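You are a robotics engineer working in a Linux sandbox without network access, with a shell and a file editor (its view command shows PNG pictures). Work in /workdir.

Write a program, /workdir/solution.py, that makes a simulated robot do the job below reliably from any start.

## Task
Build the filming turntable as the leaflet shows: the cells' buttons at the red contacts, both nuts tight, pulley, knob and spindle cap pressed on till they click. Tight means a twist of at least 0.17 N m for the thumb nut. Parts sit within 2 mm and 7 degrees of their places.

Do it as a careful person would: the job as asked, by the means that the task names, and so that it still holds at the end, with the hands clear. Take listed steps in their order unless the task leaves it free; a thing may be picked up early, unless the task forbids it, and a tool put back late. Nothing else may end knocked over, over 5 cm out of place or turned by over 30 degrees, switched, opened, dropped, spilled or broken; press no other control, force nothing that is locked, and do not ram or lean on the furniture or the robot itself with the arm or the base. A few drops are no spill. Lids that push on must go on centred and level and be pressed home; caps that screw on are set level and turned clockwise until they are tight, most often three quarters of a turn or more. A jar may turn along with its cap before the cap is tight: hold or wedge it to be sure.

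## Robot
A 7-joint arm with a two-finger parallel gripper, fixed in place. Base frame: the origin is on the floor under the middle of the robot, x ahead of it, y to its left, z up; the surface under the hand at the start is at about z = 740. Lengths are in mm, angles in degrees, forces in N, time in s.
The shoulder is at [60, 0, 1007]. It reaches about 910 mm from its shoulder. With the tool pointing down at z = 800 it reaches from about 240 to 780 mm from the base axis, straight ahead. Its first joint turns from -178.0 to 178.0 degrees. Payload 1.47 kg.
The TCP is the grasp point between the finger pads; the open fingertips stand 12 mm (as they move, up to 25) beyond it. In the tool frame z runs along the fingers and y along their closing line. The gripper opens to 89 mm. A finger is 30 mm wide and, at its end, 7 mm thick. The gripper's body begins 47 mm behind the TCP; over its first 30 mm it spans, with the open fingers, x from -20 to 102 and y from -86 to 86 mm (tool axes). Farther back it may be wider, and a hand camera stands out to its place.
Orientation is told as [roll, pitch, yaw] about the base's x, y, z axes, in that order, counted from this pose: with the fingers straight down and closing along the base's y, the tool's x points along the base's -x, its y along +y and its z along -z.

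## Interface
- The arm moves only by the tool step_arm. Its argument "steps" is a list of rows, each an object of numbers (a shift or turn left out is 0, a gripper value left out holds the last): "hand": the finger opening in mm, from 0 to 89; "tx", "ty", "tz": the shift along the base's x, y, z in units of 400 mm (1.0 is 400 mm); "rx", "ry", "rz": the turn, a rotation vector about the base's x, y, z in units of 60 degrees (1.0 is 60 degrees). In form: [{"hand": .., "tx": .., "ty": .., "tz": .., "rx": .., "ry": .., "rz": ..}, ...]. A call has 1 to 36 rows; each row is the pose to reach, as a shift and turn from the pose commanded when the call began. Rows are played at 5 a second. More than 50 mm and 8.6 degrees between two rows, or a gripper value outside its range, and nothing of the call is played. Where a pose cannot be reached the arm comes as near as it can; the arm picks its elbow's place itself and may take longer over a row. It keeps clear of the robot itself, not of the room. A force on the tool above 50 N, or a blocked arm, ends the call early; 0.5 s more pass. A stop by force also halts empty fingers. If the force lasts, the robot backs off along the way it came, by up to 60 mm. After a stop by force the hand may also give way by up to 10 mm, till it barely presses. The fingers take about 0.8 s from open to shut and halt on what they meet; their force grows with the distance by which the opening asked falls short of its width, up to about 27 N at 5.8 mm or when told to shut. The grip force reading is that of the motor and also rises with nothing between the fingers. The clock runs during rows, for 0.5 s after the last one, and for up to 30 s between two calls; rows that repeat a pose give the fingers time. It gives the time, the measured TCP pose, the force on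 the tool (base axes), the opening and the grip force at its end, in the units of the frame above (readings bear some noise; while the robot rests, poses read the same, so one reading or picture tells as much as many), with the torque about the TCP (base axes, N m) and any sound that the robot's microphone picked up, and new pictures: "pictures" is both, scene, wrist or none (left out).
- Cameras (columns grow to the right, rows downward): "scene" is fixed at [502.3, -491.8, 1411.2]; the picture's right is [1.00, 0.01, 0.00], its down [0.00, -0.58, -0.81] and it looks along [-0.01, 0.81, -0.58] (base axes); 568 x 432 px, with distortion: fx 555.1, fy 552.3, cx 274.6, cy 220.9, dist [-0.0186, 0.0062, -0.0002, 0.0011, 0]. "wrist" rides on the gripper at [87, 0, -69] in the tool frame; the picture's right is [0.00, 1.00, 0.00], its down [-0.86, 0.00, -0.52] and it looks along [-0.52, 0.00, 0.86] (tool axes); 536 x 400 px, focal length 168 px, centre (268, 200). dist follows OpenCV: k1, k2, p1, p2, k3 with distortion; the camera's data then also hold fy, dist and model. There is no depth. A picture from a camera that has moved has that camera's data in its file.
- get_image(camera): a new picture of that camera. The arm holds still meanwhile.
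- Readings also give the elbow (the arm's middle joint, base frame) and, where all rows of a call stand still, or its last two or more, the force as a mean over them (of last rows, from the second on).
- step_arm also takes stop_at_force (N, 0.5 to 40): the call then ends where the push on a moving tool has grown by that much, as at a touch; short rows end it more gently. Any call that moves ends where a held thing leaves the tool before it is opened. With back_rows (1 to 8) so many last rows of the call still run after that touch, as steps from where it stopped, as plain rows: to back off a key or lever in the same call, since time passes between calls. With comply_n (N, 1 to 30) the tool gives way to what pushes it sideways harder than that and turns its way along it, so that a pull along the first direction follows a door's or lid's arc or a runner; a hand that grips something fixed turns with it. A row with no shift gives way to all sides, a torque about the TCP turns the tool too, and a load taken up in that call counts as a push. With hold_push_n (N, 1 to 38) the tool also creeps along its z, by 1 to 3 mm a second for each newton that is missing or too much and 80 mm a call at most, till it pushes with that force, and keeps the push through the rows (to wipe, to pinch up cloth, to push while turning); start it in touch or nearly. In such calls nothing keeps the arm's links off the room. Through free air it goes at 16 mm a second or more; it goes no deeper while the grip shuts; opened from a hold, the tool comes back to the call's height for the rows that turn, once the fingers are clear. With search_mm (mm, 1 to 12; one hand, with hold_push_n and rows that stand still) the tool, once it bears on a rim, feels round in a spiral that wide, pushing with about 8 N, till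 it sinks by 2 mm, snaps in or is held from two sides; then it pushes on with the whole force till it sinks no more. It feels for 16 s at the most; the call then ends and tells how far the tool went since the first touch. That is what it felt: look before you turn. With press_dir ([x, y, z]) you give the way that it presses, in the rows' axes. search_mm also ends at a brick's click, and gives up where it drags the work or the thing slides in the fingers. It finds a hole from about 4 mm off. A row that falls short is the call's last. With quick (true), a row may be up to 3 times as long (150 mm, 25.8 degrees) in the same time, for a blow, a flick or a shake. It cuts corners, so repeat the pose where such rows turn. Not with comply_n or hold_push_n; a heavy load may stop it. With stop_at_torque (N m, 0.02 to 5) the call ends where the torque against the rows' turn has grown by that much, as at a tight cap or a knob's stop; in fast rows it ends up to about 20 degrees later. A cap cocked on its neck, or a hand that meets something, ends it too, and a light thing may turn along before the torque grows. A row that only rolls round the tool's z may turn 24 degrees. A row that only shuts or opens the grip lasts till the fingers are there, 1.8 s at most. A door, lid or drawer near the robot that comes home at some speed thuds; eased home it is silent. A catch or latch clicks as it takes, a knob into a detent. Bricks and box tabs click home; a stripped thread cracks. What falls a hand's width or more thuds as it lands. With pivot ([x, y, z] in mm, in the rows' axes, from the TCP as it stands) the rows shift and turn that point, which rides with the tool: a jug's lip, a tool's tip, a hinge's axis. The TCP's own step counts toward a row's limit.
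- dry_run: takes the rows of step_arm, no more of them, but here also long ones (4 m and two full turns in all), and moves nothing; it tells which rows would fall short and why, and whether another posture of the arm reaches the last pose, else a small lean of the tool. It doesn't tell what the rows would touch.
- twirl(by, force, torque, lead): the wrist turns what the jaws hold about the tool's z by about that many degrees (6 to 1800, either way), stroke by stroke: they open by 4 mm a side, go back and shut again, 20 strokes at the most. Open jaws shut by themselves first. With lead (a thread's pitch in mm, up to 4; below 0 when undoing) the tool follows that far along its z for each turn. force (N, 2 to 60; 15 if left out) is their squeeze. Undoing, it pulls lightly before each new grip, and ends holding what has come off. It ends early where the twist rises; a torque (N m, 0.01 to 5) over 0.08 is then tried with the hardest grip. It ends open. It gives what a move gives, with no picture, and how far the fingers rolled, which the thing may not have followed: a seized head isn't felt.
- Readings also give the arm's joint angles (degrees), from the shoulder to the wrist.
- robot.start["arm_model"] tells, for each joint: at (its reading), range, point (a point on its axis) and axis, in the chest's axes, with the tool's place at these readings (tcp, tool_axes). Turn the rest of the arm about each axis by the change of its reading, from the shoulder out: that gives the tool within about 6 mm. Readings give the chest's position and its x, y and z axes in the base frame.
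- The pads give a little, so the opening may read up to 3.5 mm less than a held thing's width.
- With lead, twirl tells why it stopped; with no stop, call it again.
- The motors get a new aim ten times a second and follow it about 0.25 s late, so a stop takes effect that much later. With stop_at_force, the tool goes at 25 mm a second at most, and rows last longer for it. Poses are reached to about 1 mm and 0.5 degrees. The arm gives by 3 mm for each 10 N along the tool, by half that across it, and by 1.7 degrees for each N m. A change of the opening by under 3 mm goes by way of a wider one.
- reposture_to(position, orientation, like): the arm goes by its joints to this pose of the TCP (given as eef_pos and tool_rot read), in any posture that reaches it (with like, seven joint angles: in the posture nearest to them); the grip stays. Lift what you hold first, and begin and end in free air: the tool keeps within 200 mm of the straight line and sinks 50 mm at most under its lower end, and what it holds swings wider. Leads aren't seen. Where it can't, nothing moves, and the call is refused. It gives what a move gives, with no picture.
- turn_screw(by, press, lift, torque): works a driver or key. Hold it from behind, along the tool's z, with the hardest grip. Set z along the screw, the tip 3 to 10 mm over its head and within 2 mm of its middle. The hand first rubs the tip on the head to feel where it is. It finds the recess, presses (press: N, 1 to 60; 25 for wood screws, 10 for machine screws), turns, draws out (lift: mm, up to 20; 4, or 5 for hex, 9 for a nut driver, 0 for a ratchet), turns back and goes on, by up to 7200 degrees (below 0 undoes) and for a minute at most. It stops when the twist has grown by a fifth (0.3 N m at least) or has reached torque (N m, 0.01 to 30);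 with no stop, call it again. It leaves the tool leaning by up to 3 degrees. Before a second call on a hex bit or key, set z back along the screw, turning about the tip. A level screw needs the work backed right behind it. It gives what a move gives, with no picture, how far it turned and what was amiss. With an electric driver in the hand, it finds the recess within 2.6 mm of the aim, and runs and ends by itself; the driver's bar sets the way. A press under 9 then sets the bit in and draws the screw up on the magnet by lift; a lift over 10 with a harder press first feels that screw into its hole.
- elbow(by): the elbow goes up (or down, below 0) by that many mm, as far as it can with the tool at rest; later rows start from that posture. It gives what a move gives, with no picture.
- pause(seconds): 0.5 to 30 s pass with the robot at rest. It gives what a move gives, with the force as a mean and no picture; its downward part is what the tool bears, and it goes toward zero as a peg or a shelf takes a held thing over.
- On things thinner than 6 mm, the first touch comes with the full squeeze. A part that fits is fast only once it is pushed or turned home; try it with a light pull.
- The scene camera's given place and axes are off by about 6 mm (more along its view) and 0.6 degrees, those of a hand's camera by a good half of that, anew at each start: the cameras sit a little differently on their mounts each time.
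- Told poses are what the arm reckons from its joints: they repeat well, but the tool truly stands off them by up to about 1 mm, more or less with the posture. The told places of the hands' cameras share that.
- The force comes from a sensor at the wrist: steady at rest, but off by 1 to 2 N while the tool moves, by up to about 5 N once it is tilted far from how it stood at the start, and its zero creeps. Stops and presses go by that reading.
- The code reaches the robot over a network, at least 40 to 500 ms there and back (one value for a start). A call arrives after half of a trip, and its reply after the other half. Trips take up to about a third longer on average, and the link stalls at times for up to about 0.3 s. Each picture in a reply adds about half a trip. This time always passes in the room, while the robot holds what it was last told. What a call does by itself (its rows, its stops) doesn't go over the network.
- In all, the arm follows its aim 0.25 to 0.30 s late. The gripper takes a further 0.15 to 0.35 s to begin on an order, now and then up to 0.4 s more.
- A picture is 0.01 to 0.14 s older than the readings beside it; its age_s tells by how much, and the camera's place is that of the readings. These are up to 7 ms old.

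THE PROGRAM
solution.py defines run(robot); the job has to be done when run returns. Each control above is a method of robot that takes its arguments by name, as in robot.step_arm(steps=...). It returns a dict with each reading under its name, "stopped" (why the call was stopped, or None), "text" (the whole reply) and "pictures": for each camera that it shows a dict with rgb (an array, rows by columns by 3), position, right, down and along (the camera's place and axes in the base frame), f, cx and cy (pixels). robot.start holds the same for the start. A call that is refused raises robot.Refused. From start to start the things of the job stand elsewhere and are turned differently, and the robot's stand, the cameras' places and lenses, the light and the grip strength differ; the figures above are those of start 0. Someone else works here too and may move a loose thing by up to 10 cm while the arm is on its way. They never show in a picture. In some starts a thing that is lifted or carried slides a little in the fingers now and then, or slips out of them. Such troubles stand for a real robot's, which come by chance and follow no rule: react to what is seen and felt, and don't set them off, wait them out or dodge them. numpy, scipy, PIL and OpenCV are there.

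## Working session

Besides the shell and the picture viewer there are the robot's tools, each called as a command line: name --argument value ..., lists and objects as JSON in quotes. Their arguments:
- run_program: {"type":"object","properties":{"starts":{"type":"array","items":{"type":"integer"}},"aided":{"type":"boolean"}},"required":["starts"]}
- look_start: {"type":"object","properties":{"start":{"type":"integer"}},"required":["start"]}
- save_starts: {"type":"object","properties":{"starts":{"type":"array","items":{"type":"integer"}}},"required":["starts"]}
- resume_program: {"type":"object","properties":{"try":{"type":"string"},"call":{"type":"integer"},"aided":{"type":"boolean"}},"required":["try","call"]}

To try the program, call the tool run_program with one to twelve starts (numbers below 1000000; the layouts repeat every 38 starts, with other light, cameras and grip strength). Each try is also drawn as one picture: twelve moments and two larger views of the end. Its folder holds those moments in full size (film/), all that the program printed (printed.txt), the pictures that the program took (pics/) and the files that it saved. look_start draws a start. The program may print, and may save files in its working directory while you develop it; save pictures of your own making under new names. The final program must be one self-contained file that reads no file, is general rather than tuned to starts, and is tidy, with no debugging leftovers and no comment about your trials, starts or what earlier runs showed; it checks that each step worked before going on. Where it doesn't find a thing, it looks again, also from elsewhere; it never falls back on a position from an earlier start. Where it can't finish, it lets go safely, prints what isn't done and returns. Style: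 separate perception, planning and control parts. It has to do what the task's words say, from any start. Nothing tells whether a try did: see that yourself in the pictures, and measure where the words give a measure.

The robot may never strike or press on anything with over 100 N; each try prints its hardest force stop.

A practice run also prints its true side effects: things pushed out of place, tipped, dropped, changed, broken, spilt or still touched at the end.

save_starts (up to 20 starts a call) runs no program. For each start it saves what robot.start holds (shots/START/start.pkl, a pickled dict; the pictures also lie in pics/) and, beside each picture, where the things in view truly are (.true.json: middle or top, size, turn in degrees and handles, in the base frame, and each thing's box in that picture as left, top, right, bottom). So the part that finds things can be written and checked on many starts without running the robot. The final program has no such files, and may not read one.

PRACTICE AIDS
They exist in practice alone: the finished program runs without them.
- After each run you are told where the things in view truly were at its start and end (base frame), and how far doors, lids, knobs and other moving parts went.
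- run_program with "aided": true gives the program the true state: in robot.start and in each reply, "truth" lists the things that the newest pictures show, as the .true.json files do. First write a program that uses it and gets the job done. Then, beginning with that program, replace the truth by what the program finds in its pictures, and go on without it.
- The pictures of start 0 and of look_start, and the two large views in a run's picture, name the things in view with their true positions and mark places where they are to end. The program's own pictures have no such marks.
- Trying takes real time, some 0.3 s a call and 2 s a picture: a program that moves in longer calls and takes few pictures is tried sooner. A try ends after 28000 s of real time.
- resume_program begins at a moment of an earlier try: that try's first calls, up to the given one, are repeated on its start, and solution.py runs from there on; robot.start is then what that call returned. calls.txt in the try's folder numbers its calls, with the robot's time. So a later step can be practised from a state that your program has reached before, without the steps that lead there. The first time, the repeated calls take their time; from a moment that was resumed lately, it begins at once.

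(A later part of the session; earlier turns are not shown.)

```bash
cd /workdir && cat src/c_kit.py
```

```text
# ======================================================================================================================
# Drawings: the kit and the hand
# ======================================================================================================================

# Colours as (hue, hue tolerance, saturation at which they count in full); a hue of None is any grey.
GREY, GLINT, SLATE = (None, 0, 0.45), (None, 0, 0.6), (None, 0, 0.8)
RED, ORANGE, WALNUT, WOOD = (3, 12, 0.4), (28, 12, 0.4), (30, 12, 0.3), (38, 12, 0.3)
BRASS, YELLOW, GREEN = (47, 17, 0.22), (53, 12, 0.5), (135, 25, 0.2)
TEAL, BLUE = (182, 18, 0.3), (215, 20, 0.2)


@dataclass(eq=False)
class Kind:
    """The drawing of one kind of thing. Its frame stands in the middle of its underside, z up."""
    name: str
    solids: list
    paint: list                      # (colour, points that show it)
    symmetry: int = 0                # the turn after which it looks the same; 0 for a round thing
    rests: tuple = (0.0,)            # heights over the table at which it is looked for
    least: float = 0.33              # the lowest score at which it is believed

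    def __post_init__(self):
        self.edges = np.concatenate([solid.edges for solid in self.solids])
        self.radius = norm(self.edges[:, 0, :2]).max()
        self.height = self.edges[:, 0, 2].max()

    def outline(self, eye):
        """Points and tangents of the creases and contours that an eye at this place sees."""
        points, tangents, first, second = self.edges.transpose(1, 0, 2)
        faces = ((eye - points) * first).sum(1) > 0, ((eye - points) * second).sum(1) > 0
        shown = (faces[0] != faces[1]) | (faces[0] & ((first * second).sum(1) < 0.8))
        shown[shown] = ~hidden(self.solids, eye, points[shown])
        return points[shown], tangents[shown]


class Sphere(Kind):
    def outline(self, eye):
        middle = Z * self.radius
        sight = unit(eye - middle)
        side = unit(np.cross(sight, (1.0, 0.1, 0.0)))
        spokes = direction(np.arange(24) * 15.0) @ np.array([side, np.cross(sight, side), sight])
        return middle + self.radius * spokes, np.cross(sight, spokes)


def dots(radius, z, x=0.0, y=0.0, count=12):
    return radius * direction(np.arange(count) * 360 / count) + (x, y, z)


def patch(length, width, z, x=0.0, y=0.0):
    grid = np.stack(np.meshgrid(np.linspace(-0.5, 0.5, 5), np.linspace(-0.5, 0.5, 3), 0), -1).reshape(-1, 3)
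    return grid * (length, width, 0) + (x, y, z)


PLATE = 10.0                         # height of the base plate's top
SPINDLE, IDLER_PIN, POCKET, BOARD_SEAT = (-53.0, 0.0), (-10.6, 0.0), (9.65, 0.0), (80.0, -38.0)
CUPS = [(SPINDLE[0] + a * 38.9, b * 38.9) for a in (-1, 1) for b in (-1, 1)]
STUDS = [(30.0, 34.7), (118.0, 34.7)]
BAYS = [(74.0, 20.1), (74.0, 49.4)]
STANDOFFS = [(BOARD_SEAT[0] + a * 24, BOARD_SEAT[1] + b * 13) for a, b in ((-1, 1), (1, -1), (-1, -1), (1, 1))]
ALONG_X = shift(0, 0, 9) @ turn(Y * 90)

BASE = Kind('base', [block(259, 143.5, 0, PLATE - 0.3, corner=7, spacing=6)] + [solid.placed(shift(z=PLATE)) for solid in (
    [disc(9, 0, 8, *SPINDLE), disc(3.8, 8, 56, *SPINDLE), disc(6, 0, 17, *IDLER_PIN), disc(2.3, 17, 32.5, *IDLER_PIN),
     disc(15.3, 0, 5, *POCKET, flats=12.5), ring(13.1, 5, *POCKET, flats=10.2)]
    + [solid for at in CUPS for solid in (disc(11.7, 0, 24.3, *at), ring(8.65, 24.3, *at))]
    + [solid for at in STUDS for solid in (disc(5.6, 0, 25, *at), disc(2.6, 25, 37, *at))]
    + [disc(3.75, 0, 7.7, *at) for at in STANDOFFS] + [disc(1.3, 7.7, 14.6, *at) for at in STANDOFFS[:2]]
    + [block(1.8, 12, 0, 17.4, x, y) for x in (39.6, 108.3) for _, y in BAYS]
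    + [block(6, 3, 0, 13, x, y + side) for x in (50, 98) for _, y in BAYS for side in (-10.8, 10.8)])],
    [(SLATE, patch(200, 110, PLATE))], 360)

TRAY = Kind('tray', [block(170, 200, 0, 8, spacing=4)] + [block(5.5, 26, 8, 17, x, 10) for x in (-15, 15)]
            + [block(8, 43, 8, 17, x, 68.5, spacing=8) for x in (-28, 28)]
            + [block(20, 2, 8, 13, x, y) for x in (-60, -24, 24, 60) for y in (-51, -29)]
            + [solid for x in (-60, -20, 20, 60) for solid in (disc(8.3, 8, 15, x, -80), ring(5.8, 15, x, -80))],
            [(WOOD, np.vstack([patch(150, 10, 8, y=-14), patch(150, 4, 8, y=-94)]))], 360)

LEAFLET_LEAN = turn(X * 62)
LEAFLET = Kind('leaflet', [block(420, 300, -2, 0, y=150, spacing=8).placed(LEAFLET_LEAN)],
               [(GREY, patch(20, 4, 0, y=-8))], 180)

CELL = Kind('cell', [solid.placed(ALONG_X) for solid in (disc(9, -32.3, 30.7), disc(9.05, 17, 26.7), disc(3, 30.7, 32.5))],
            [(TEAL, patch(40, 6, 17.8, x=-8)), (GREY, patch(4, 6, 17.8, x=21.5))], 360, (8.0, 0.0))
COVER = Kind('cover', [block(106, 54, 0, 4, corner=6), ring(3.2, 4, -44), ring(3.2, 4, 44)],
             [(YELLOW, patch(70, 42, 4))], 180, (17.0, 0.0))
NUT = Kind('thumb nut', [disc(7, 0, 4), disc(12.5, 4, 12), ring(3.4, 12)], [(BRASS, dots(8.5, 12))], least=0.3)
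BEARING = Kind('thrust bearing', [disc(14, 0, 9), ring(4.5, 9)], [(GREY, dots(9.5, 9))], least=0.55)
BOARD = Kind('control board',
             [block(58, 36, 0, 1.8, corner=2), ring(1.9, 1.8, -24, 13), ring(1.9, 1.8, 24, -13),
              block(17, 17, 1.8, 11.5), disc(2.9, 11.5, 22), disc(3.1, 1.8, 9, -18, 1),
              block(10.5, 10.5, 1.8, 3.3, 18.6, 7), block(10.4, 8, 1.8, 5.7, -18.5, -13.5)],
             [(GREEN, np.vstack([patch(30, 3, 1.8, 0, 14), patch(20, 2, 1.8, 8, -15)])), (BLUE, dots(1.2, 9, -18, 1)),
              (GREY, np.vstack([dots(6, 11.5), dots(2.5, 3.3, 18.6, 7)]))], 360, (0.0, 8.0))
MOTOR = Kind('motor', [prism(12.4 * direction(np.ravel(np.linspace(40, 140, 5) + [[0], [180]]))[:, :2], 0, 15.6),
                       disc(1.2, 15.6, 25)], [(GREY, dots(6, 15.6))], 180)
KNOB = Kind('knob', [disc(10.8, 0, 15)], [(RED, dots(6, 15))])
PULLEY = Kind('pulley', [disc(6, 0, 12)], [(BRASS, dots(2.5, 12))])
DRIVE = Kind('drive wheel', [disc(28, 0, 8), ring(25, 8), disc(12, 8, 17), ring(4.5, 17)],
             [(BLUE, np.vstack([dots(20, 8), dots(8, 17)]))])
IDLER = Kind('idler wheel', [disc(14, 0, 9), ring(11.4, 9), disc(7, 9, 14), ring(3, 14)],
             [(ORANGE, np.vstack([dots(9.3, 9), dots(5, 14)]))])
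BALL = Sphere('ball', [disc(5.5, 0, 16), disc(8, 4, 12)], [(GLINT, dots(1, 12))], 0, (0.0, 8.0, 13.0), 0.22)
PLATTER = Kind('platter', [disc(70, 0, 4, spacing=4), disc(17, 4, 15), ring(4.5, 15)],
               [(GREY, np.vstack([dots(45, 4), dots(10, 15)]))])
CAP = Kind('spindle cap', [disc(9, 0, 12)], [(GREY, dots(4.5, 12))], least=0.53)
RISER = Kind('riser', [disc(27, 0, 34)], [(WALNUT, dots(17, 34))])

KIT = {CELL: 2, COVER: 1, NUT: 2, BEARING: 1, BOARD: 1, MOTOR: 1, KNOB: 1, PULLEY: 1, DRIVE: 1, IDLER: 1, BALL: 4,
       PLATTER: 1, CAP: 1, RISER: 1}

OPEN = 89.0


def fingertip(width):
    """How far the fingertips stand beyond the TCP at this opening."""
    return float(np.interp(width, (4, 15, 30, 50, 70, 80, 89), (24.6, 24.9, 24.5, 22.5, 18.3, 15.4, 12.2)))


def finger_boxes(width):
    """The fingers' blades, ribs, knuckles and links as (low corner, high corner) in the tool frame."""
    tip, pad = fingertip(width), width / 2
    one = [((-15, pad, tip - 38), (15, pad + 6.5, tip)), ((-8, pad, tip - 38), (8, pad + 11.5, tip - 12)),
           ((-16, pad, tip - 54), (16, pad + 20, tip - 38)), ((-17, pad - 4, tip - 72), (17, pad + 36, tip - 52))]
    return np.array(one + [((a[0], -b[1], a[2]), (b[0], -a[1], b[2])) for a, b in one], float)


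def skin(boxes, spacing):
    """Points all over the faces of some boxes."""
    points = []
    for low, high in np.array(boxes, float):
        axes = [np.linspace(a, b, int(np.ceil((b - a) / spacing)) + 1) for a, b in zip(low, high)]
        grid = np.stack(np.meshgrid(*axes), -1).reshape(-1, 3)
        points.append(grid[((grid == low) | (grid == high)).any(1)])
    return np.concatenate(points)


def finger_points(width):
    boxes = finger_boxes(width)
    points = np.concatenate([skin(boxes[[0, 1, 4, 5]], 3.4), skin(boxes[[2, 6]], 5.5)])
    return points[points[:, 2] > fingertip(width) - 44]


def body_points(width):
    """The hand behind its fingers, the camera and the wrist, all drawn a little too large."""
    links = width / 2 + 44
    return np.concatenate([skin([((-20, -links, -80), (20, links, fingertip(width) - 52))], 14),
                           skin([((-24, -55, -85), (107, 55, -44))], 16),
                           skin([((-62, -68, -150), (112, 68, -85)), ((-58, -58, -300), (58, 58, -150))], 35)])


@dataclass
class Hold:
    """Where the pads may close on a kind: a band up its z axis, of that width along the given directions."""
    low: float
    high: float
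    width: float
    yaws: tuple = (0,)
    slide: tuple = (0, -5, 5, -9, 9)  # where along the pads the band may lie
    rolls: tuple = (0,)               # how far the closing line may slope
    least: float = 3.5                # the shortest length of the band that the pads must cover
    pitches: tuple = (0, -8, 8, -16, 16, -24, 24, -32, 32, -40, 40)
    along: tuple = (0,)               # where along its x axis the band may stand


HOLDS = {
    CELL: [Hold(6.5, 11.5, 18, (0, 180), (0, -4, 4), least=3.2, pitches=(0, -4, 4, -8, 8)),
           Hold(6.5, 11.5, 18, (0, 180), (0, -9, 9), least=3.2, pitches=(0, -8, 8, 20), along=(0, -12, 12, -20, 20))],
    COVER: [Hold(0, 4, 54, (0, 180), (0, -10, 10), (0, -4, 4, -7, 7, -10, 10), 2.5)],
    NUT: [Hold(4, 12, 25)],
    BEARING: [Hold(0, 9, 28)],
    BOARD: [Hold(2, 11.5, 17, (0, 90, 180, 270), (0, -4, 4)),
            Hold(12, 21, 5.8, tuple(range(0, 360, 30)), (0, -6, 6, -9.5, 9.5), least=4.5, pitches=(0, *range(8, 57, 8)))],
    MOTOR: [Hold(0, 15, 24.8), Hold(0, 15, 19.2, (90,)), Hold(0, 15, 24.8, (-30, -15, 15, 30))],
    KNOB: [Hold(0, 14, 22)],
    PULLEY: [Hold(0, 12, 12)],
    DRIVE: [Hold(8, 17, 24), Hold(0, 8, 56)],
    IDLER: [Hold(0, 9, 28), Hold(9, 14, 14, least=3)],
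    BALL: [Hold(4.5, 11.5, 16, slide=(0, -4, 4, -8, 8, -10.5, 10.5), least=6.4, pitches=(0,))],
    PLATTER: [Hold(4, 15, 34)],
    CAP: [Hold(0, 12, 18)],
    RISER: [Hold(10, 34, 54)],
}


@dataclass(eq=False)
class Seat:
    """Where a kind belongs, in the base's frame, and how far above that it can first touch something."""
    kind: Kind
    pose: np.ndarray
    entry: float


def seats(kind, places, height, entry):
    return [Seat(kind, shift(*at, PLATE + height), entry) for at in places]


# The leaflet's steps, in its order.
STEPS = [seats(CELL, BAYS, 4, 14), seats(COVER, [(74, 34.7)], 25, 12), seats(NUT, STUDS, 29, 8.8),
         seats(BEARING, [SPINDLE], 8, 48.5), seats(BOARD, [BOARD_SEAT], 8, 7), seats(MOTOR, [POCKET], 0, 4.8),
         seats(KNOB, [BOARD_SEAT], 21, 9), seats(PULLEY, [POCKET], 17, 8.5),
         seats(DRIVE, [SPINDLE], 17, 39.5), seats(IDLER, [IDLER_PIN], 17, 15.5), seats(BALL, CUPS, 18, 7),
         seats(PLATTER, [SPINDLE], 33.5, 23), seats(CAP, [SPINDLE], 49, 7.5), seats(RISER, [SPINDLE], 38.5, 23)]
SEATS = sum(STEPS, [])
SNAPPING = (CELL, KNOB, PULLEY, CAP)
# Long parts would swing in the fingers while they feel for their seats, so they try these shifts one by one.
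PECKS = {CELL: [X * by for by in (1.3, -1.3, 2.6, -2.6)],
         BOARD: [direction(60.0 * k + turned) * by for by, turned in ((1.0, 0), (1.8, 30)) for k in range(6)]}
BALL_FALL = 4.0                      # the fingers do not fit into a cup, so a ball is let go this far above its seat
NUT_LEAD, NUT_TRAVEL = 1.0, 6.1      # per turn, and from the thread's start to the cover
```

```bash
cd /workdir && cat src/d_see.py
```

```text
# ======================================================================================================================
# Perception
# ======================================================================================================================

DAZZLING = 5.45                      # brass that is brighter than this loses its colour
FAINT = 0.012                        # an edge this steep (per pixel) counts half


@dataclass(eq=False)
class Thing:
    """One thing of a kind, where it was last seen."""
    kind: Kind
    pose: np.ndarray
    score: float = 0.0

    @property
    def position(self):
        return self.pose[:3, 3]

    def solids(self):
        return [solid.placed(self.pose) for solid in self.kind.solids]


def sample(image, pixels):
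    """The image's values at these pixels, and nothing outside it."""
    flat = np.asarray(pixels, np.float32).reshape(-1, 2)
    padded = np.concatenate([flat, np.zeros((1024 - len(flat) % 1024, 2), np.float32)]).reshape(-1, 1024, 2)
    values = cv2.remap(image, padded, None, cv2.INTER_LINEAR).reshape((-1,) + image.shape[2:])
    return values[:len(flat)].reshape(pixels.shape[:-1] + image.shape[2:])


def grain(tones):
    """Each pixel's edge direction as a doubled angle (cos, sin), with a length that nears 1 at any clear edge."""
    gx, gy = (cv2.Sobel(tones, cv2.CV_32F, *order, scale=1 / 8)[..., :3] for order in ((1, 0), (0, 1)))
    xx, yy, xy = (gx * gx).sum(-1), (gy * gy).sum(-1), (gx * gy).sum(-1)
    return np.stack([xx - yy, 2 * xy], -1) / (xx + yy + FAINT ** 2)[..., None]


def glints(brightness, chroma):
    """How much brighter each pixel's middle is than all round it, on grey or on wood, at the best of a few sizes."""
    soft, best = cv2.GaussianBlur(brightness, (0, 0), 0.7), 0.0
    for radius in (4, 5.5, 8, 11):
        reach = int(radius * 1.3) + 1
        off = np.hypot(*np.mgrid[-reach:reach + 1, -reach:reach + 1])
        middle, rim = np.uint8(off <= radius / 2), np.uint8(np.abs(off - 1.15 * radius) <= 0.6)
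        best = np.maximum(best, cv2.dilate(soft, middle) - cv2.dilate(soft, rim))
    around, wood = cv2.GaussianBlur(chroma, (0, 0), 3), direction(WOOD[0])[:2]
    return best * np.exp(-(norm(around - np.maximum(around @ wood, 0)[..., None] * wood) / 0.15) ** 2)


def doubled(normals):
    return np.stack([normals[..., 0] ** 2 - normals[..., 1] ** 2, 2 * normals[..., 0] * normals[..., 1]], -1)


def likeness(tones, colour):
    """From 0 to 1: how well tones (brightness, two chroma axes and glint) show a colour."""
    hue, tolerance, saturation = colour
    strength = np.clip(norm(tones[..., 1:3]) / saturation, 0, 1)
    if hue is None:
        return (1 - strength ** 2) * (np.clip(tones[..., 3] / 0.3, 0, 1) if colour is GLINT else 1)
    match = strength * np.exp(-(wrap(heading(tones[..., 1:3]) - hue) / (1.5 * tolerance)) ** 4).astype(np.float32)
    return np.maximum(match, np.clip((tones[..., 0] - DAZZLING) * 10, 0, 0.8)) if colour is BRASS else match


class View:
    """A picture of the hand camera. `mount` is the correction of the camera's told place that all views share."""

    def __init__(self, picture, tool, width, mount):
        self.told = frame(np.column_stack([picture[axis] for axis in ('right', 'down', 'along')]), picture['position'])
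        self.tool, self.width, self.mount = tool, width, mount
        self.focal, self.centre = picture['f'], np.array([picture['cx'], picture['cy']])
        self.tones = self.balanced(np.asarray(picture['rgb'], np.float32))
        self.free = self.past_hand()
        self.grain = grain(self.tones) * self.free[..., None]

    @property
    def pose(self):
        return self.told @ self.mount

    @staticmethod
    def balanced(rgb):
        """Log brightness and chroma, with the cast taken out that the grey hand and table show."""
        red, green, blue = np.log(cv2.GaussianBlur(rgb, (0, 0), 0.6) + 20).transpose(2, 0, 1)
        chroma = np.stack([red - (green + blue) / 2, (green - blue) * 0.866], -1)
        cast = np.median(chroma[-25:, 200:-200].reshape(-1, 2), 0)
        cast = np.median(chroma[norm(chroma - cast) < 0.08], 0)
        brightness = (red + green + blue) / 3
        return np.dstack([brightness, chroma - cast, glints(brightness, chroma - cast)]).astype(np.float32)

    def past_hand(self):
        """1 where the picture shows the room, 0 on the hand and along the border."""
        free = np.zeros(self.tones.shape[:2], np.uint8)
        free[2:-78, 2:-2] = 1
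        for box in finger_boxes(self.width):
            corners = self.project(apply(self.tool, list(itertools.product(*box.T))))
            cv2.fillConvexPoly(free, cv2.convexHull(np.round(corners).astype(np.int32)), 0)
        return cv2.erode(free, np.ones((5, 5), np.uint8)).astype(np.float32)

    def project(self, points, pose=None):
        local = apply(inverse(self.pose if pose is None else pose), points)
        return local[..., :2] * (self.focal / np.maximum(local[..., 2:], 5.0)) + self.centre

    def shows(self, points):
        return sample(self.free, self.project(points)) > 0.99

    def outline(self, kind, pose, others=()):
        """The kind's edges that this view shows at that pose: their points in its frame and normals in the picture."""
        eye = self.pose[:3, 3]
        points, tangents = kind.outline(apply(inverse(pose), eye))
        placed = apply(pose, points)
        run = self.project(apply(pose, points + tangents)) - self.project(placed)
        shown = self.shows(placed) & ~hidden(others, eye, placed) & (norm(run) > 0.3 * self.focal / norm(placed - eye))
        return points[shown], unit(run[shown]) @ [[0, 1], [-1, 0]]

    def match(self, kind, pose, window, others=()):
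        """Finds the steepest edge within a window of pixels across each edge of the drawing."""
        points, normals = self.outline(kind, pose, others)
        pixels = self.project(apply(pose, points))
        offsets = np.arange(-window - 0.5, window + 0.51, 0.25)
        profile = sample(self.tones, pixels[:, None] + normals[:, None] * offsets[:, None])
        steep = norm(profile[:, 4:, :3] - profile[:, :-4, :3])
        offsets = offsets[2:-2]
        peaks = (steep[:, 1:-1] >= steep[:, :-2]) & (steep[:, 1:-1] > steep[:, 2:])
        worth = peaks * np.sqrt(steep[:, 1:-1]) * np.exp(-0.7 * (offsets[1:-1] / window) ** 2)
        best, each = worth.argmax(1) + 1, np.arange(len(points))
        before, top, after = (steep[each, best + k] for k in (-1, 0, 1))
        offset = offsets[best] + 0.125 * (before - after) / np.minimum(before - 2 * top + after, -1e-6)
        found = peaks.any(1) & (top > 2 * FAINT)
        weight = np.sqrt(top / (top + 8 * FAINT))
        return points[found], (pixels + normals * offset[:, None])[found], (normals * weight[:, None])[found]


def nudge(pose, values):
    """Shifts a pose and turns it about its own origin; takes one set of six values or many."""
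    values = np.asarray(values, float)
    poses = np.tile(pose, values.shape[:-1] + (1, 1))
    poses[..., :3, :3] = Rotation.from_rotvec(values[..., 3:], degrees=True).as_matrix() @ pose[:3, :3]
    poses[..., :3, 3] += values[..., :3]
    return poses


def rate(kind, poses, views, others=()):
    """How well the pictures bear out each of some neighbouring poses: (edges, paint), both 1 at best."""
    edges, paint = np.zeros((2, len(poses))), np.zeros((len(kind.paint), 2, len(poses)))
    turned, placed = poses[:, :3, :3].transpose(0, 2, 1), poses[:, None, :3, 3]
    for view in views:
        points, normals = view.outline(kind, poses[0], others)
        step = 1 + len(points) // 200
        weight = 1e4 / norm(poses[0, :3, 3] - view.pose[:3, 3]) ** 2
        found = sample(view.grain, view.project(points[::step] @ turned + placed))
        edges[0] += weight * step * (found * doubled(normals[::step])).sum((1, 2))
        edges[1] += weight * len(points)
        for total, (colour, spots) in zip(paint, kind.paint):
            first = apply(poses[0], spots)
            spots = spots[view.shows(first) & ~hidden(others, view.pose[:3, 3], first)]
            total[0] += weight * likeness(sample(view.tones, view.project(spots @ turned + placed)), colour).sum(1)
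            total[1] += weight * len(spots)
    return edges[0] / (edges[1] + 1), (paint[:, 0] / (paint[:, 1] + 0.1)).mean(0)


def merit(edges, paint):
    return edges * (0.3 + 0.7 * paint) + 0.3 * (paint - 1)


def assess(kind, pose, views, others=()):
    return Thing(kind, pose, merit(*rate(kind, pose[None], views, others))[0])


def search(kind, pose, views, spread, others=(), rounds=5, count=300):
    """Closes in on the best pose within about that spread (three shifts and three turns) by sampling."""
    chance, spread = np.random.default_rng(0), np.array(spread, float)
    for _ in range(rounds):
        values = chance.uniform(-1, 1, (count, 6)) * spread
        values[0] = 0
        best = values[np.argsort(-merit(*rate(kind, nudge(pose, values), views, others)))[:6]]
        pose, spread = nudge(pose, best[0]), np.clip(2 * np.abs(best - best[0]).mean(0), 0.4 * spread, 0.8 * spread)
    return pose


def misfit(view, camera, pose, match):
    points, pixels, normals = match
    return ((view.project(apply(pose, points), camera) - pixels) * normals).sum(1)


def fit(kind, pose, views, spread, others=(), windows=(2.5, 1.5, 1.2)):
    """Lays the drawing's edges on the pictures' to a fraction of a pixel, moving it only where spread allows."""
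    free = np.array(spread) > 0
    axes = np.diag(np.array(spread, float))[free]
    for window in windows:
        matches = [view.match(kind, pose, window, others) for view in views]

        def errors(x):
            trial = nudge(pose, x @ axes)
            return np.concatenate([misfit(view, view.pose, trial, match) for view, match in zip(views, matches)]
                                  + [0.3 * x])

        pose = nudge(pose, least_squares(errors, np.zeros(len(axes)), loss='cauchy', f_scale=window / 4).x @ axes)
    return pose


def calibrate(start, views):
    """Finds the camera's true mount and the base's pose together, from views at several places and turns of the wrist.

    The base's height has to be right in the pose to start from."""
    mount, pose = views[0].mount, start
    seen = [fit(BASE, search(BASE, pose, [view], (12, 12, 12, 0, 0, 3), rounds=8), [view], (3, 3, 3, 0, 0, 1))
            for view in views]
    trust = np.array([3.0, 3.0, 7.0, 0.5, 0.5, 0.5])
    axes = np.eye(6)[[0, 1, 5]]
    x = np.zeros(9)
    for window in (2.0, 2.0, 1.5, 1.2):
        matches = [view.match(BASE, at, window) for view, at in zip(views, seen)]

        def errors(x):
            trial, camera = nudge(start, x[6:] @ axes), nudge(np.eye(4), x[:6])
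            return np.concatenate([misfit(view, view.told @ camera, trial, match)
                                   for view, match in zip(views, matches)] + [np.tile(0.3 * x[:6] / trust, 10)])

        x = least_squares(errors, least_squares(errors, x, loss='soft_l1').x, loss='cauchy', f_scale=window / 4).x
        mount[:], pose = nudge(np.eye(4), x[:6]), nudge(start, x[6:] @ axes)
        seen = [pose] * len(views)
    return assess(BASE, pose, views)


class Chart:
    """The views, seen from straight above on level planes and averaged, for finding things anywhere on the table."""

    def __init__(self, views, table, middle, half, cell=1.5):
        self.views, self.table, self.cell = views, table, cell
        size = cv2.getOptimalDFTSize(int(2 * half / cell))
        steps = (np.arange(size) - size / 2) * cell
        self.grid = np.stack(np.meshgrid(steps + middle[0], steps + middle[1], 0), -1)[:, :, 0]
        self.layers = {}

    def layer(self, height):
        """The spectrum of the edge directions on a plane at this height over the table, and the mean tones there."""
        if height not in self.layers:
            points = self.grid + Z * (self.table + height)
            edges, tones, weights = 0, 0, 0.15
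            for view in self.views:
                pixels = view.project(points).astype(np.float32)
                weight = sample(view.free, pixels) * (250 / norm(points - view.pose[:3, 3])).astype(np.float32) ** 3
                flat = sample(view.tones, pixels)
                edges, tones = edges + grain(flat) * weight[..., None], tones + flat * weight[..., None]
                weights = weights + weight[..., None]
            self.layers[height] = cv2.dft(edges / weights), tones / weights
        return self.layers[height]

    def spectrum(self, points, values):
        template = np.zeros(self.grid.shape[:2] + (2,), np.float32)
        np.add.at(template, tuple(np.round(points[:, 1::-1] / self.cell).astype(int).T), values)
        return cv2.dft(template)

    def places(self, kind, count, extra_rests=()):
        """The likeliest poses of a kind, lying level."""
        points, tangents = kind.outline(Z * 1e5)
        levels = np.round(points[:, 2] / 2) * 2
        common = [level for level in np.unique(levels) if np.mean(levels == level) > 0.08 and level < 60]
        best = np.full(self.grid.shape[:2], -np.inf, np.float32)
        yaws, rests = np.zeros_like(best), np.zeros_like(best)
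        for rest in kind.rests + extra_rests:
            colour, spots = kind.paint[0]
            paint = likeness(self.layer(rest + round(spots[0, 2] / 2) * 2)[1], colour)
            paint = cv2.GaussianBlur(paint, (0, 0), (0.5 + norm(spots[:, :2]).mean() / 1.5) / self.cell)
            for yaw in np.arange(0, kind.symmetry or 1, np.degrees(2 * self.cell / kind.radius)):
                rim, normals = apply(turn(Z * yaw), points), apply(turn(Z * (yaw + 90)), tangents)
                total = sum(cv2.mulSpectrums(self.layer(rest + level)[0], self.spectrum(
                    rim[levels == level], doubled(normals[levels == level])), 0, conjB=True) for level in common)
                score = merit(cv2.idft(total, flags=cv2.DFT_SCALE)[..., 0] / np.isin(levels, common).sum(), paint)
                better = score > best
                best[better], yaws[better], rests[better] = score[better], yaw, rest
        peaks = np.argwhere(best == ndimage.maximum_filter(best, int(min(kind.radius, 25) * 1.5 / self.cell)))
        peaks = sorted(map(tuple, peaks), key=lambda at: -best[at])[:count]
        return [upright(*self.grid[at][:2], self.table + rests[at], yaws[at]) for at in peaks]


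def solids_of(things, near=None, within=np.inf):
    return [solid for thing in things if near is None or apart(thing.pose, near) < within + thing.kind.radius
            for solid in thing.solids()]


def overlap(thing, others):
    """The share of a thing that lies inside other things."""
    middle = Z * thing.kind.height / 2
    points = apply(thing.pose, np.concatenate([middle + share * (thing.kind.edges[::7, 0] - middle) for share in (0.3, 0.7)]))
    inside = np.zeros(len(points), bool)
    for solid in solids_of(others, thing.pose, thing.kind.radius):
        if len(solid.planes):
            inside |= (points @ solid.planes[:, :3].T < solid.planes[:, 3]).all(1)
    return inside.mean()


def nearest(views, pose, count=4):
    showing = [view for view in views if view.shows(apply(pose, dots(6, 8))).mean() > 0.5]
    return sorted(showing, key=lambda view: norm(view.pose[:3, 3] - pose[:3, 3]))[:count]


def floor_under(pose, things):
    """The height over the table of the base's plate or the tray's board, if one of them is under this pose."""
    for thing in things:
        if thing.kind in (BASE, TRAY):
            slab = thing.kind.solids[0].edges[:, 0]
            if (np.abs(apply(inverse(thing.pose), pose[:3, 3])[:2]) < slab.max(0)[:2]).all():
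                return slab[:, 2].max()
    return 0.0


def locate(kind, guess, views, things, table, doubt=4.0):
    """The best pose of a kind near a guess: level on what is under it, or else higher up, or for the board aslant."""
    others = solids_of(things, guess, kind.radius + 40)
    yaw = min(10.0, np.degrees(2 * doubt / kind.radius)) if kind.symmetry else 0.0
    count = int(np.clip(6 * doubt ** 2, 100, 600))
    floor = floor_under(guess, things)
    rest = min((floor, max(floor, kind.rests[0])), key=lambda height: abs(table + height - guess[2, 3]))
    pose = search(kind, upright(*guess[:2, 3], table + rest, yaw_of(guess)), views, (doubt, doubt, 0, 0, 0, yaw), others, 4, count)
    level = assess(kind, fit(kind, pose, views, (2, 2, 0, 0, 0, yaw / 2), others), views, others)
    lean = 6.0 * (kind is BOARD)
    poses = [search(kind, guess, views, (doubt, doubt, 4, 0, 0, yaw), others, 4, count)]
    if lean:
        starts = [moved(poses[0], Z * 4) @ turn(Z * angle) for angle in range(0, 360, 45)]
        poses += [search(kind, start, views, (8, 8, 8, 25, 25, 25), others, 7) for start in starts]
    pose = max(poses, key=lambda each: assess(kind, each, views, others).score)
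    free = assess(kind, fit(kind, pose, views, (2, 2, 2, lean, lean, yaw / 2), others), views, others)
    if tilt_of(free.pose) < 3.5:
        free.pose = upright(*free.position, yaw_of(free.pose))
    aloft = tilt_of(free.pose) > 0.1 or free.position[2] > table + floor - 2 and abs(free.position[2] - table - rest) > 3.5
    thing = free if aloft and free.score > level.score + 0.04 else level
    thing.score *= min(1.0, 0.3 + 0.35 * len(views))
    return thing


def discover(chart, kind, count, things, refuted=(), lenience=1.0, extra_rests=()):
    """Up to count things of a kind that the chart shows and that are neither known nor refuted."""
    leaflets = [inverse(thing.pose) for thing in things if thing.kind is LEAFLET]
    tried = []
    for pose in chart.places(kind, count + 25, extra_rests):
        views = nearest(chart.views, pose)
        printed = any(abs(x) < 215 and y > 0 for x, y, _ in (apply(leaflet, pose[:3, 3]) for leaflet in leaflets))
        false = any(thing.kind is kind and apart(thing.pose, pose) < 8 for thing in refuted)
        if views and not (printed or false) and len(tried) < count + 3 and overlap(Thing(kind, pose), things) < 0.5:
            tried.append(locate(kind, pose, views, things, chart.table))
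    found = []
    for thing in sorted(tried, key=lambda each: -each.score):
        if len(found) < count and thing.score > kind.least * lenience and overlap(thing, things + found) < 0.25:
            found.append(thing)
    return found


def slide_between(kind, held, before, after):
    """How a held thing has slid down and swung between two views, as a motion in the tool frame."""
    pose = fit(kind, before.tool @ held, [before], (1, 1, 1, 0, 0, 0))
    points, pixels, normals = before.match(kind, pose, 1.5)
    offsets = pixels - before.project(apply(pose, points))
    points, normals = apply(inverse(before.tool) @ pose, points), doubled(normals)
    pivot, down = shift(held[0, 3], 0, fingertip(after.width) - 4), -after.tool[2, :3]
    swings = range(-30, 31, 2) if kind in (CELL, COVER, BOARD) else [0]
    slides, swings = (each.ravel() for each in np.meshgrid(np.append(0, np.arange(0.75, 12, 0.25)), swings))
    motions = np.array([moved(pivot @ turn(Y * swing) @ inverse(pivot), down * slide) for slide, swing in zip(slides, swings)])
    found = sample(after.grain, np.array([after.project(apply(after.tool @ motion, points)) for motion in motions]) + offsets)
    scores = (found * normals).sum((1, 2)) / (norm(normals).sum() + 1e-6)
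    best = np.argmax(scores - (0.08 + 0.008 * slides) * (slides != 0) - (0.1 + 0.003 * np.abs(swings)) * (swings != 0))
    log('  slide', slides[best], swings[best], round(scores[best], 2), 'still', scores[(slides == 0) & (swings == 0)], 'best', slides[scores.argmax()], swings[scores.argmax()], round(scores.max(), 2))  #DEV
    return motions[best] if scores[best] > 0.3 else np.eye(4)


def discover_leaflet(chart, base):
    """The leaflet, which leans back somewhere behind the base, or None."""
    tried = []
    for pose in chart.places(LEAFLET, 60):
        outward = direction(azimuth(base.position))
        pose = pose if pose[:3, 1] @ outward > 0 else pose @ turn(Z * 180)
        x, y, _ = apply(inverse(pose), base.position)
        if abs(x) < 300 and -300 < y < -72 and pose[:3, 1] @ outward > 0.7 and len(tried) < 4:
            pose = search(LEAFLET, pose, chart.views, (50, 3, 0, 0, 0, 1), rounds=6)
            tried.append(assess(LEAFLET, fit(LEAFLET, pose, chart.views, (3, 3, 0, 0, 0, 1)), chart.views))
    return max(tried, key=lambda each: each.score, default=None)
```

```bash
cd /workdir && cat src/e_reach.py src/f_plan.py
```

```text
# ======================================================================================================================
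# Planning: reach
# ======================================================================================================================

SHOULDER = np.array([60.0, 0.0, 1007.0])
ARM_SPAN = 644.5                     # shoulder to wrist, a little short of the stretched arm
WRIST_BACK, WRIST_ASIDE = 247.0, 76.0
NEAREST = 255.0                      # the robot's own body keeps the tool this far from its axis
TWIST_LIMIT = 155.0                  # of the last joint, counted from the camera facing away from the shoulder
FINGERS_DOWN = turn(Y * 180)


def azimuth(position):
    return heading(position - SHOULDER)


def stance(pose):
    """A tool pose as numbers that can be blended: distance, azimuth, height, outward and sideways lean, twist."""
    position, along = pose[:3, 3], pose[:3, 2]
    bearing = azimuth(position)
    axis = unit(np.cross(-Z, along)) * np.degrees(np.arccos(np.clip(-along[2], -1, 1)))
    twist = wrap(yaw_of(turn(-axis) @ pose) - bearing)
    return np.array([norm((position - SHOULDER)[:2]), bearing, position[2],
                     -axis @ direction(bearing + 90), axis @ direction(bearing), twist])


def pose_of(distance, bearing, height, outward=0.0, sideways=0.0, twist=0.0):
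    lean = turn(sideways * direction(bearing) - outward * direction(bearing + 90))
    position = SHOULDER * [1, 1, 0] + distance * direction(bearing) + Z * height
    return moved(lean @ turn(Z * (bearing + twist + 180)) @ FINGERS_DOWN, position)


def reachable(poses):
    """Which of these tool poses the arm reaches, short of its full stretch, its body and its last joint's ends."""
    along = poses[..., :3, 2]
    flange = poses[..., :3, 3] - WRIST_BACK * along - SHOULDER
    aside = unit(flange - (flange * along).sum(-1, keepdims=True) * along)
    twist = np.degrees(np.arccos(np.clip((aside * poses[..., :3, 0]).sum(-1), -1, 1)))
    inner = np.min([norm((poses @ point)[..., :2]) for point in ((0, 0, 0, 1), (107, 0, -70, 1), (0, 0, -250, 1))], 0)
    return (norm(flange - WRIST_ASIDE * aside) < ARM_SPAN) & (twist < TWIST_LIMIT) & (inner > NEAREST)


def blend(start, end, step=30.0, angle=7.5):
    """Poses from one to another that swing round the shoulder and keep the last joint off its ends."""
    first, last = stance(start), stance(end)
    change = last - first
    change[1] = wrap(change[1])
    length = norm(np.array([change[0], np.radians(change[1]) * max(first[0], last[0]), change[2]]))
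    turning = norm(change[3:5]) + abs(change[1] + change[5]) + np.radians(abs(change[1])) * norm(last[3:5])
    count = int(max(1, np.ceil(length / step), np.ceil(turning / angle)))
    return [pose_of(*(first + change * k / count)) for k in range(1, count)] + [end]


def line(start, end, step=30.0, angle=7.5):
    """Poses along the straight line from one to another."""
    way, swing = end[:3, 3] - start[:3, 3], turn_between(start, end)
    count = int(max(1, np.ceil(norm(way) / step), np.ceil(norm(swing) / angle)))
    return [frame((turn(swing * k / count) @ start)[:3, :3], start[:3, 3] + way * k / count)
            for k in range(1, count + 1)]


# ======================================================================================================================
# Planning: clearance, grips, viewpoints and paths
# ======================================================================================================================

class Relief:
    """The heights of all things round a place. What is above them can be reached straight from above."""

    def __init__(self, things, floor, middle, half=260.0, cell=1.0):
        self.corner, self.cell = middle[:2] - half, cell
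        size = int(2 * half / cell) + 1
        self.heights = np.full((size, size), floor, np.float32)
        for solid in solids_of(things):
            low = np.clip(self.index(solid.edges[:, 0].min(0)) - 1, 0, size)
            high = np.clip(self.index(solid.edges[:, 0].max(0)) + 2, 0, size)
            if len(solid.planes) and (high > low).all():
                cells = np.stack(np.meshgrid(*map(np.arange, low, high), 0, indexing='ij'), -1)[:, :, 0]
                bottom, top = solid.pierce(cells * cell + np.append(self.corner, 0), Z)
                part = self.heights[low[0]:high[0], low[1]:high[1]]
                part[:] = np.where(bottom < top, np.maximum(part, top), part)
        self.widened = {}

    def index(self, points):
        return np.rint((points[..., :2] - self.corner) / self.cell).astype(int)

    def gap(self, poses, points, margin):
        """For each pose, the least height of its points over anything within the margin of them."""
        if margin not in self.widened:
            steps = np.arange(-int(margin / self.cell), int(margin / self.cell) + 1) * self.cell
            self.widened[margin] = cv2.dilate(self.heights, np.uint8(np.hypot(*np.meshgrid(steps, steps)) <= margin))
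        gaps = [np.zeros(0)]
        for first in range(0, len(poses), 400):
            some = poses[first:first + 400]
            placed = points @ some[:, :3, :3].transpose(0, 2, 1) + some[:, None, :3, 3]
            cells = np.clip(self.index(placed), 0, len(self.heights) - 1)
            gaps.append((placed[..., 2] - self.widened[margin][cells[..., 0], cells[..., 1]]).min(1))
        return np.concatenate(gaps)


def twists(poses):
    """How far the camera is turned from facing away from the shoulder."""
    return np.abs(wrap(heading(poses[..., :3, 0]) - azimuth(poses[..., :3, 3])))


def raised(poses, by):
    return shift(z=by) @ poses


@dataclass
class Grip:
    """A tool pose in a thing's frame, the width held and a cost that grows as the hold gets worse."""
    tool: np.ndarray
    width: float
    cost: float
    rank: int


@functools.cache
def grips(kind):
    """All the ways to hold a kind in which the pads cover enough of it and the fingers touch nothing else of it."""
    own = Relief([Thing(kind, np.eye(4))], -100.0, np.zeros(3), 110.0, 0.5)
    found = []
    for rank, hold in enumerate(HOLDS[kind]):
        band, tip = np.linspace(hold.low, hold.high, 21)[:, None] * Z, fingertip(hold.width)
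        length = hold.high - hold.low
        depths = np.append(np.linspace(hold.least + 0.8, length + 2, 5), length + 4.5)
        tried = []
        for along, yaw, pitch, roll, slide, depth in itertools.product(
                hold.along, hold.yaws, hold.pitches, hold.rolls, hold.slide, depths):
            sunk = depth + hold.width / 2 * np.sin(np.radians(abs(roll)))
            tool = (shift(z=hold.high) @ turn(Z * yaw) @ turn(X * roll) @ turn(Y * pitch) @ FINGERS_DOWN
                    @ shift(-slide, 0, sunk - tip))
            sides = [apply(inverse(tool), band + direction(yaw + 90.0) * side * hold.width / 2) for side in (-1, 1)]
            covered = min(np.mean((np.abs(side[:, 0]) < 13.5) & (side[:, 2] < tip - 0.5)) for side in sides)
            if covered * length >= hold.least:
                cost = (3 * (1 - covered) + 0.15 * max(0, 12 - depth) + abs(pitch) / 8 + abs(roll) / 3 + abs(slide) / 10
                        + 3 * rank)
                tried.append(Grip(shift(along) @ tool, hold.width, cost + abs(along) / 10, rank))
        clear = own.gap(np.array([grip.tool for grip in tried]), finger_points(hold.width + 4.5), 0.5) > 0.9
        found += [grip for grip, fine in zip(tried, clear) if fine]
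    return found


@functools.cache
def own_turns(kind, any_yaw=False):
    """The turns that bring a kind onto itself; or all that keep it level."""
    yaws = range(0, 360, 15 if any_yaw else kind.symmetry or 15)
    axis, angles = {CELL: (X, range(-24, 25, 8 if any_yaw else 2)), BALL: (Y, range(-48, 49, 8))}.get(kind, (X, [0]))
    middle = shift(z=kind.height / 2)
    return np.array([middle @ turn(Z * yaw) @ turn(axis * angle) @ inverse(middle) for angle in angles for yaw in yaws])


@functools.cache
def hand_points(width, spare):
    return np.concatenate([finger_points(width), finger_points(width + spare)]), body_points(width + spare)


def hand_costs(tools, widths, relief, spare):
    """What it costs to have the fingers at these poses, shut and open by the spare width; inf where they can't be."""
    costs = np.where(reachable(tools) & reachable(raised(tools, 25.0)), tilt_of(tools) / 12 + twists(tools) / 200, np.inf)
    for width in np.unique(widths):
        fingers, body = hand_points(width, spare)
        for points, margin, above, penalty in ((fingers, 1.0, 0.9, np.inf), (body, 8.0, 4.0, np.inf),
                                               (fingers, 2.3, 0.9, 2.5), (fingers, 4.5, 0.9, 1.0), (fingers, 1.0, 1.9, 0.8)):
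            some = np.flatnonzero(np.isfinite(costs) & (widths == width))
            costs[some[relief.gap(tools[some], points, margin) < above]] += penalty
    return costs


def best_tools(pose, turns, options, relief, spare, sweep=0):
    """For each grip, the cheapest tool pose that holds a thing so at this pose or a turn of it, and its cost.

    With a sweep, the hand must be able to go on clockwise through that many of the turns."""
    tools = pose @ turns[None] @ np.array([grip.tool for grip in options])[:, None]
    widths = np.repeat([grip.width for grip in options], len(turns))
    costs = hand_costs(tools.reshape(-1, 4, 4), widths, relief, spare).reshape(len(options), -1)
    costs = np.max([np.roll(costs, k, 1) for k in range(sweep + 1)], 0)
    return tools[np.arange(len(options)), costs.argmin(1)], costs.min(1)


PICK_SPARE, RELEASE_SPARE = 8.0, 4.5
LEAST_STROKE = 75                    # the shortest stroke in which a nut is screwed on


@dataclass
class Transfer:
    """The tool's pose in a thing's frame, the width held and how the thing is turned in its goal's frame."""
    tool: np.ndarray
    width: float
    turn: np.ndarray
    cost: float


def plan_transfer(thing, goal, others, table, exact=True):
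    """The best grip that suits both where a thing lies and its goal, or None.

    An exact transfer ends at a seat; any other leaves the thing level, turned any way."""
    kind = thing.kind
    here, there = Relief(others, table, thing.position), Relief(others, table, goal[:3, 3])
    options = sorted((grip for grip in grips(kind) if not (exact and kind in (BOARD, CELL) and grip.rank)),
                     key=lambda grip: grip.cost)
    sweep = LEAST_STROKE // 15 if exact and kind is NUT else 0
    best, put_turns = None, own_turns(kind, not exact)
    for first in range(0, len(options), 40):
        some = options[first:first + 40]
        if best and best.cost < some[0].cost + 1:
            break
        takes, costs = best_tools(thing.pose, own_turns(kind), some, here, PICK_SPARE)
        for grip, take, cost in zip(some, takes, costs + [grip.cost for grip in some]):
            if cost < (best.cost if best else np.inf):
                (put,), (more,) = best_tools(goal, put_turns, [grip], there, RELEASE_SPARE, sweep)
                if cost + more < (best.cost if best else np.inf):
                    tool = inverse(thing.pose) @ take
                    best = Transfer(tool, grip.width, inverse(goal) @ put @ inverse(tool), cost + more)
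    return best


def plan_put(load, width, spots, things, table):
    """The pose of a held thing at the first of some spots where the hand can set it down, or None."""
    for spot in spots:
        tools, costs = best_tools(raised(spot, 6), own_turns(load.kind, True), [Grip(inverse(load.pose), width, 0, 0)],
                                  Relief(things, table, spot[:3, 3]), RELEASE_SPARE)
        if np.isfinite(costs[0]):
            return raised(tools[0] @ load.pose, -6)
    return None


def screwed(tool, axis, angle):
    """The tool's pose after a clockwise turn about the plumb line through a point."""
    return shift(*axis) @ turn(Z * -angle) @ shift(*-axis) @ tool


def plan_stroke(tool, axis, width, things, table):
    """The angles, from where the hand now holds a nut, between which it has room to turn it."""
    angles = np.arange(-165, 166, 15)
    tools = np.array([screwed(tool, axis, angle) for angle in angles])
    free = np.isfinite(hand_costs(tools, np.full(len(tools), width), Relief(things, table, axis), RELEASE_SPARE))
    free &= np.abs(stance(tool)[5] - angles) < TWIST_LIMIT - 10
    runs = ndimage.label(free | ((angles >= 0) & (angles <= LEAST_STROKE)))[0]
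    angles = angles[runs == runs[len(angles) // 2]]
    return max(angles[0], angles[-1] - 165), angles[-1]


HOOK_WIDTH = 78.0


def plan_hook(cover, others, table):
    """A tool pose with the open fingers' corners behind the cover's far edge and the way to draw it in, or None."""
    away = cover.pose[:3, 1] * np.sign(cover.pose[:3, 1] @ direction(azimuth(cover.position)))
    tools = []
    for lean, gap in itertools.product(range(8, 57, 4), (4, 6)):
        corner = cover.position + away * (27 + gap + 6 * np.tan(np.radians(lean))) - Z * 2
        tools.append(shift(*corner) @ turn(Z * heading(away)) @ turn(Y * (180 - lean)) @ turn(Z * 180)
                     @ shift(15, 0, -fingertip(HOOK_WIDTH)))
    tools = np.array(tools)
    costs = hand_costs(tools, np.full(len(tools), HOOK_WIDTH), Relief(others + [cover], table, cover.position), 0.0)
    return (tools[costs.argmin()], -away) if np.isfinite(costs.min()) else None


def free_spots(kind, things, ground, table, near):
    """Poses on the bare table and in easy reach where a kind can wait, the best first."""
    relief = Relief(things, table, ground.mean(0), 600.0, 3.0)
    room = ndimage.distance_transform_edt(relief.heights < table + 1) * relief.cell - kind.radius
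    hull = cv2.convexHull(ground[:, :2].astype(np.float32))
    spots = []
    for distance, bearing in itertools.product(range(330, 640, 15), np.arange(-50, 50, 2.0) + azimuth(ground.mean(0))):
        point = pose_of(distance, bearing, table)[:3, 3]
        if cv2.pointPolygonTest(hull, tuple(point[:2]), True) > kind.radius / 2 + 10:
            spare = room[tuple(np.clip(relief.index(point), 0, len(room) - 1))]
            if spare > 8:
                spots.append((norm(point - near) / 30 - min(spare, 40), shift(*point)))
    return [pose for _, pose in sorted(spots, key=lambda spot: spot[0])]


def within_reach(pose):
    """The pose, drawn toward the shoulder or pushed away from it as far as need be."""
    inward = -direction(azimuth(pose[:3, 3]))
    tries = (moved(pose, inward * by * way) for by in range(0, 150, 3) for way in (1, -1))
    return next((each for each in tries if reachable(each)), pose)


def safe_height(poses, things, table, width, load):
    """The height of the TCP at which hand and load clear all things, small unknown ones too, at all these poses."""
    poses = np.array(poses)
    relief = Relief(things, table + 20, poses[:, :3, 3].mean(0), apart(poses[0], poses[-1]) / 2 + 450, 3.0)
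    points = np.concatenate([finger_points(width)[::3], body_points(width), load])
    return (poses[:, 2, 3] + 11 - relief.gap(poses, points, 10.0)).max()


def route(start, end, things, table, width, load):
    """Poses from start to end: straight up, across above all things and straight down, with a rest at each corner."""
    height = max(safe_height([start] + blend(start, end, 8.0, 4.0), things, table, width, load), min(start[2, 3], end[2, 3]))
    first, last = (within_reach(raised(pose, max(0.0, height - pose[2, 3]))) for pose in (start, end))
    up = line(start, first, 20.0) + [first] if first[2, 3] > start[2, 3] + 1 else []
    down = [last] * 2 + line(last, end, 15.0) if last[2, 3] > end[2, 3] + 1 else [end]
    return up + [within_reach(pose) for pose in blend(first, last, 24.0 if len(load) else 42.0)] + down


def viewpoint(target, things, table, camera, start, height, aside):
    """A free tool pose, not far from the start, from which the camera looks down on the target."""
    relief = Relief(things, table + 22, target, 400.0, 3.0)
    bearing = azimuth(target)
    poses, costs = [], []
    for lean, twist, up, back in itertools.product((0, 12, 24, 36), range(-120, 121, 30), (0, 25, 55, 90), (0, 35, 70, 110)):
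        tool = pose_of(0.0, bearing, 0.0, lean, 0.0, twist)
        eye = target - direction(bearing) * back + direction(bearing + 90) * aside + Z * (height + up)
        tool = moved(tool, eye - (tool @ camera)[:3, 3])
        x, y, z = apply(inverse(tool @ camera), target)
        if abs(x) < 0.9 * z and -0.7 * z < y < 0.05 * z:
            poses.append(tool)
            costs.append(up / 25 + back / 25 + lean / 30 + abs(twist - stance(start)[5]) / 150)
    poses = np.array(poses)
    fine = reachable(poses) & (relief.gap(poses, np.concatenate([finger_points(OPEN), body_points(OPEN)]), 9.0) > 8)
    if not fine.any():
        raise Trouble('there is no room to look at a place')
    return poses[np.argmin(np.where(fine, costs, np.inf))]
```

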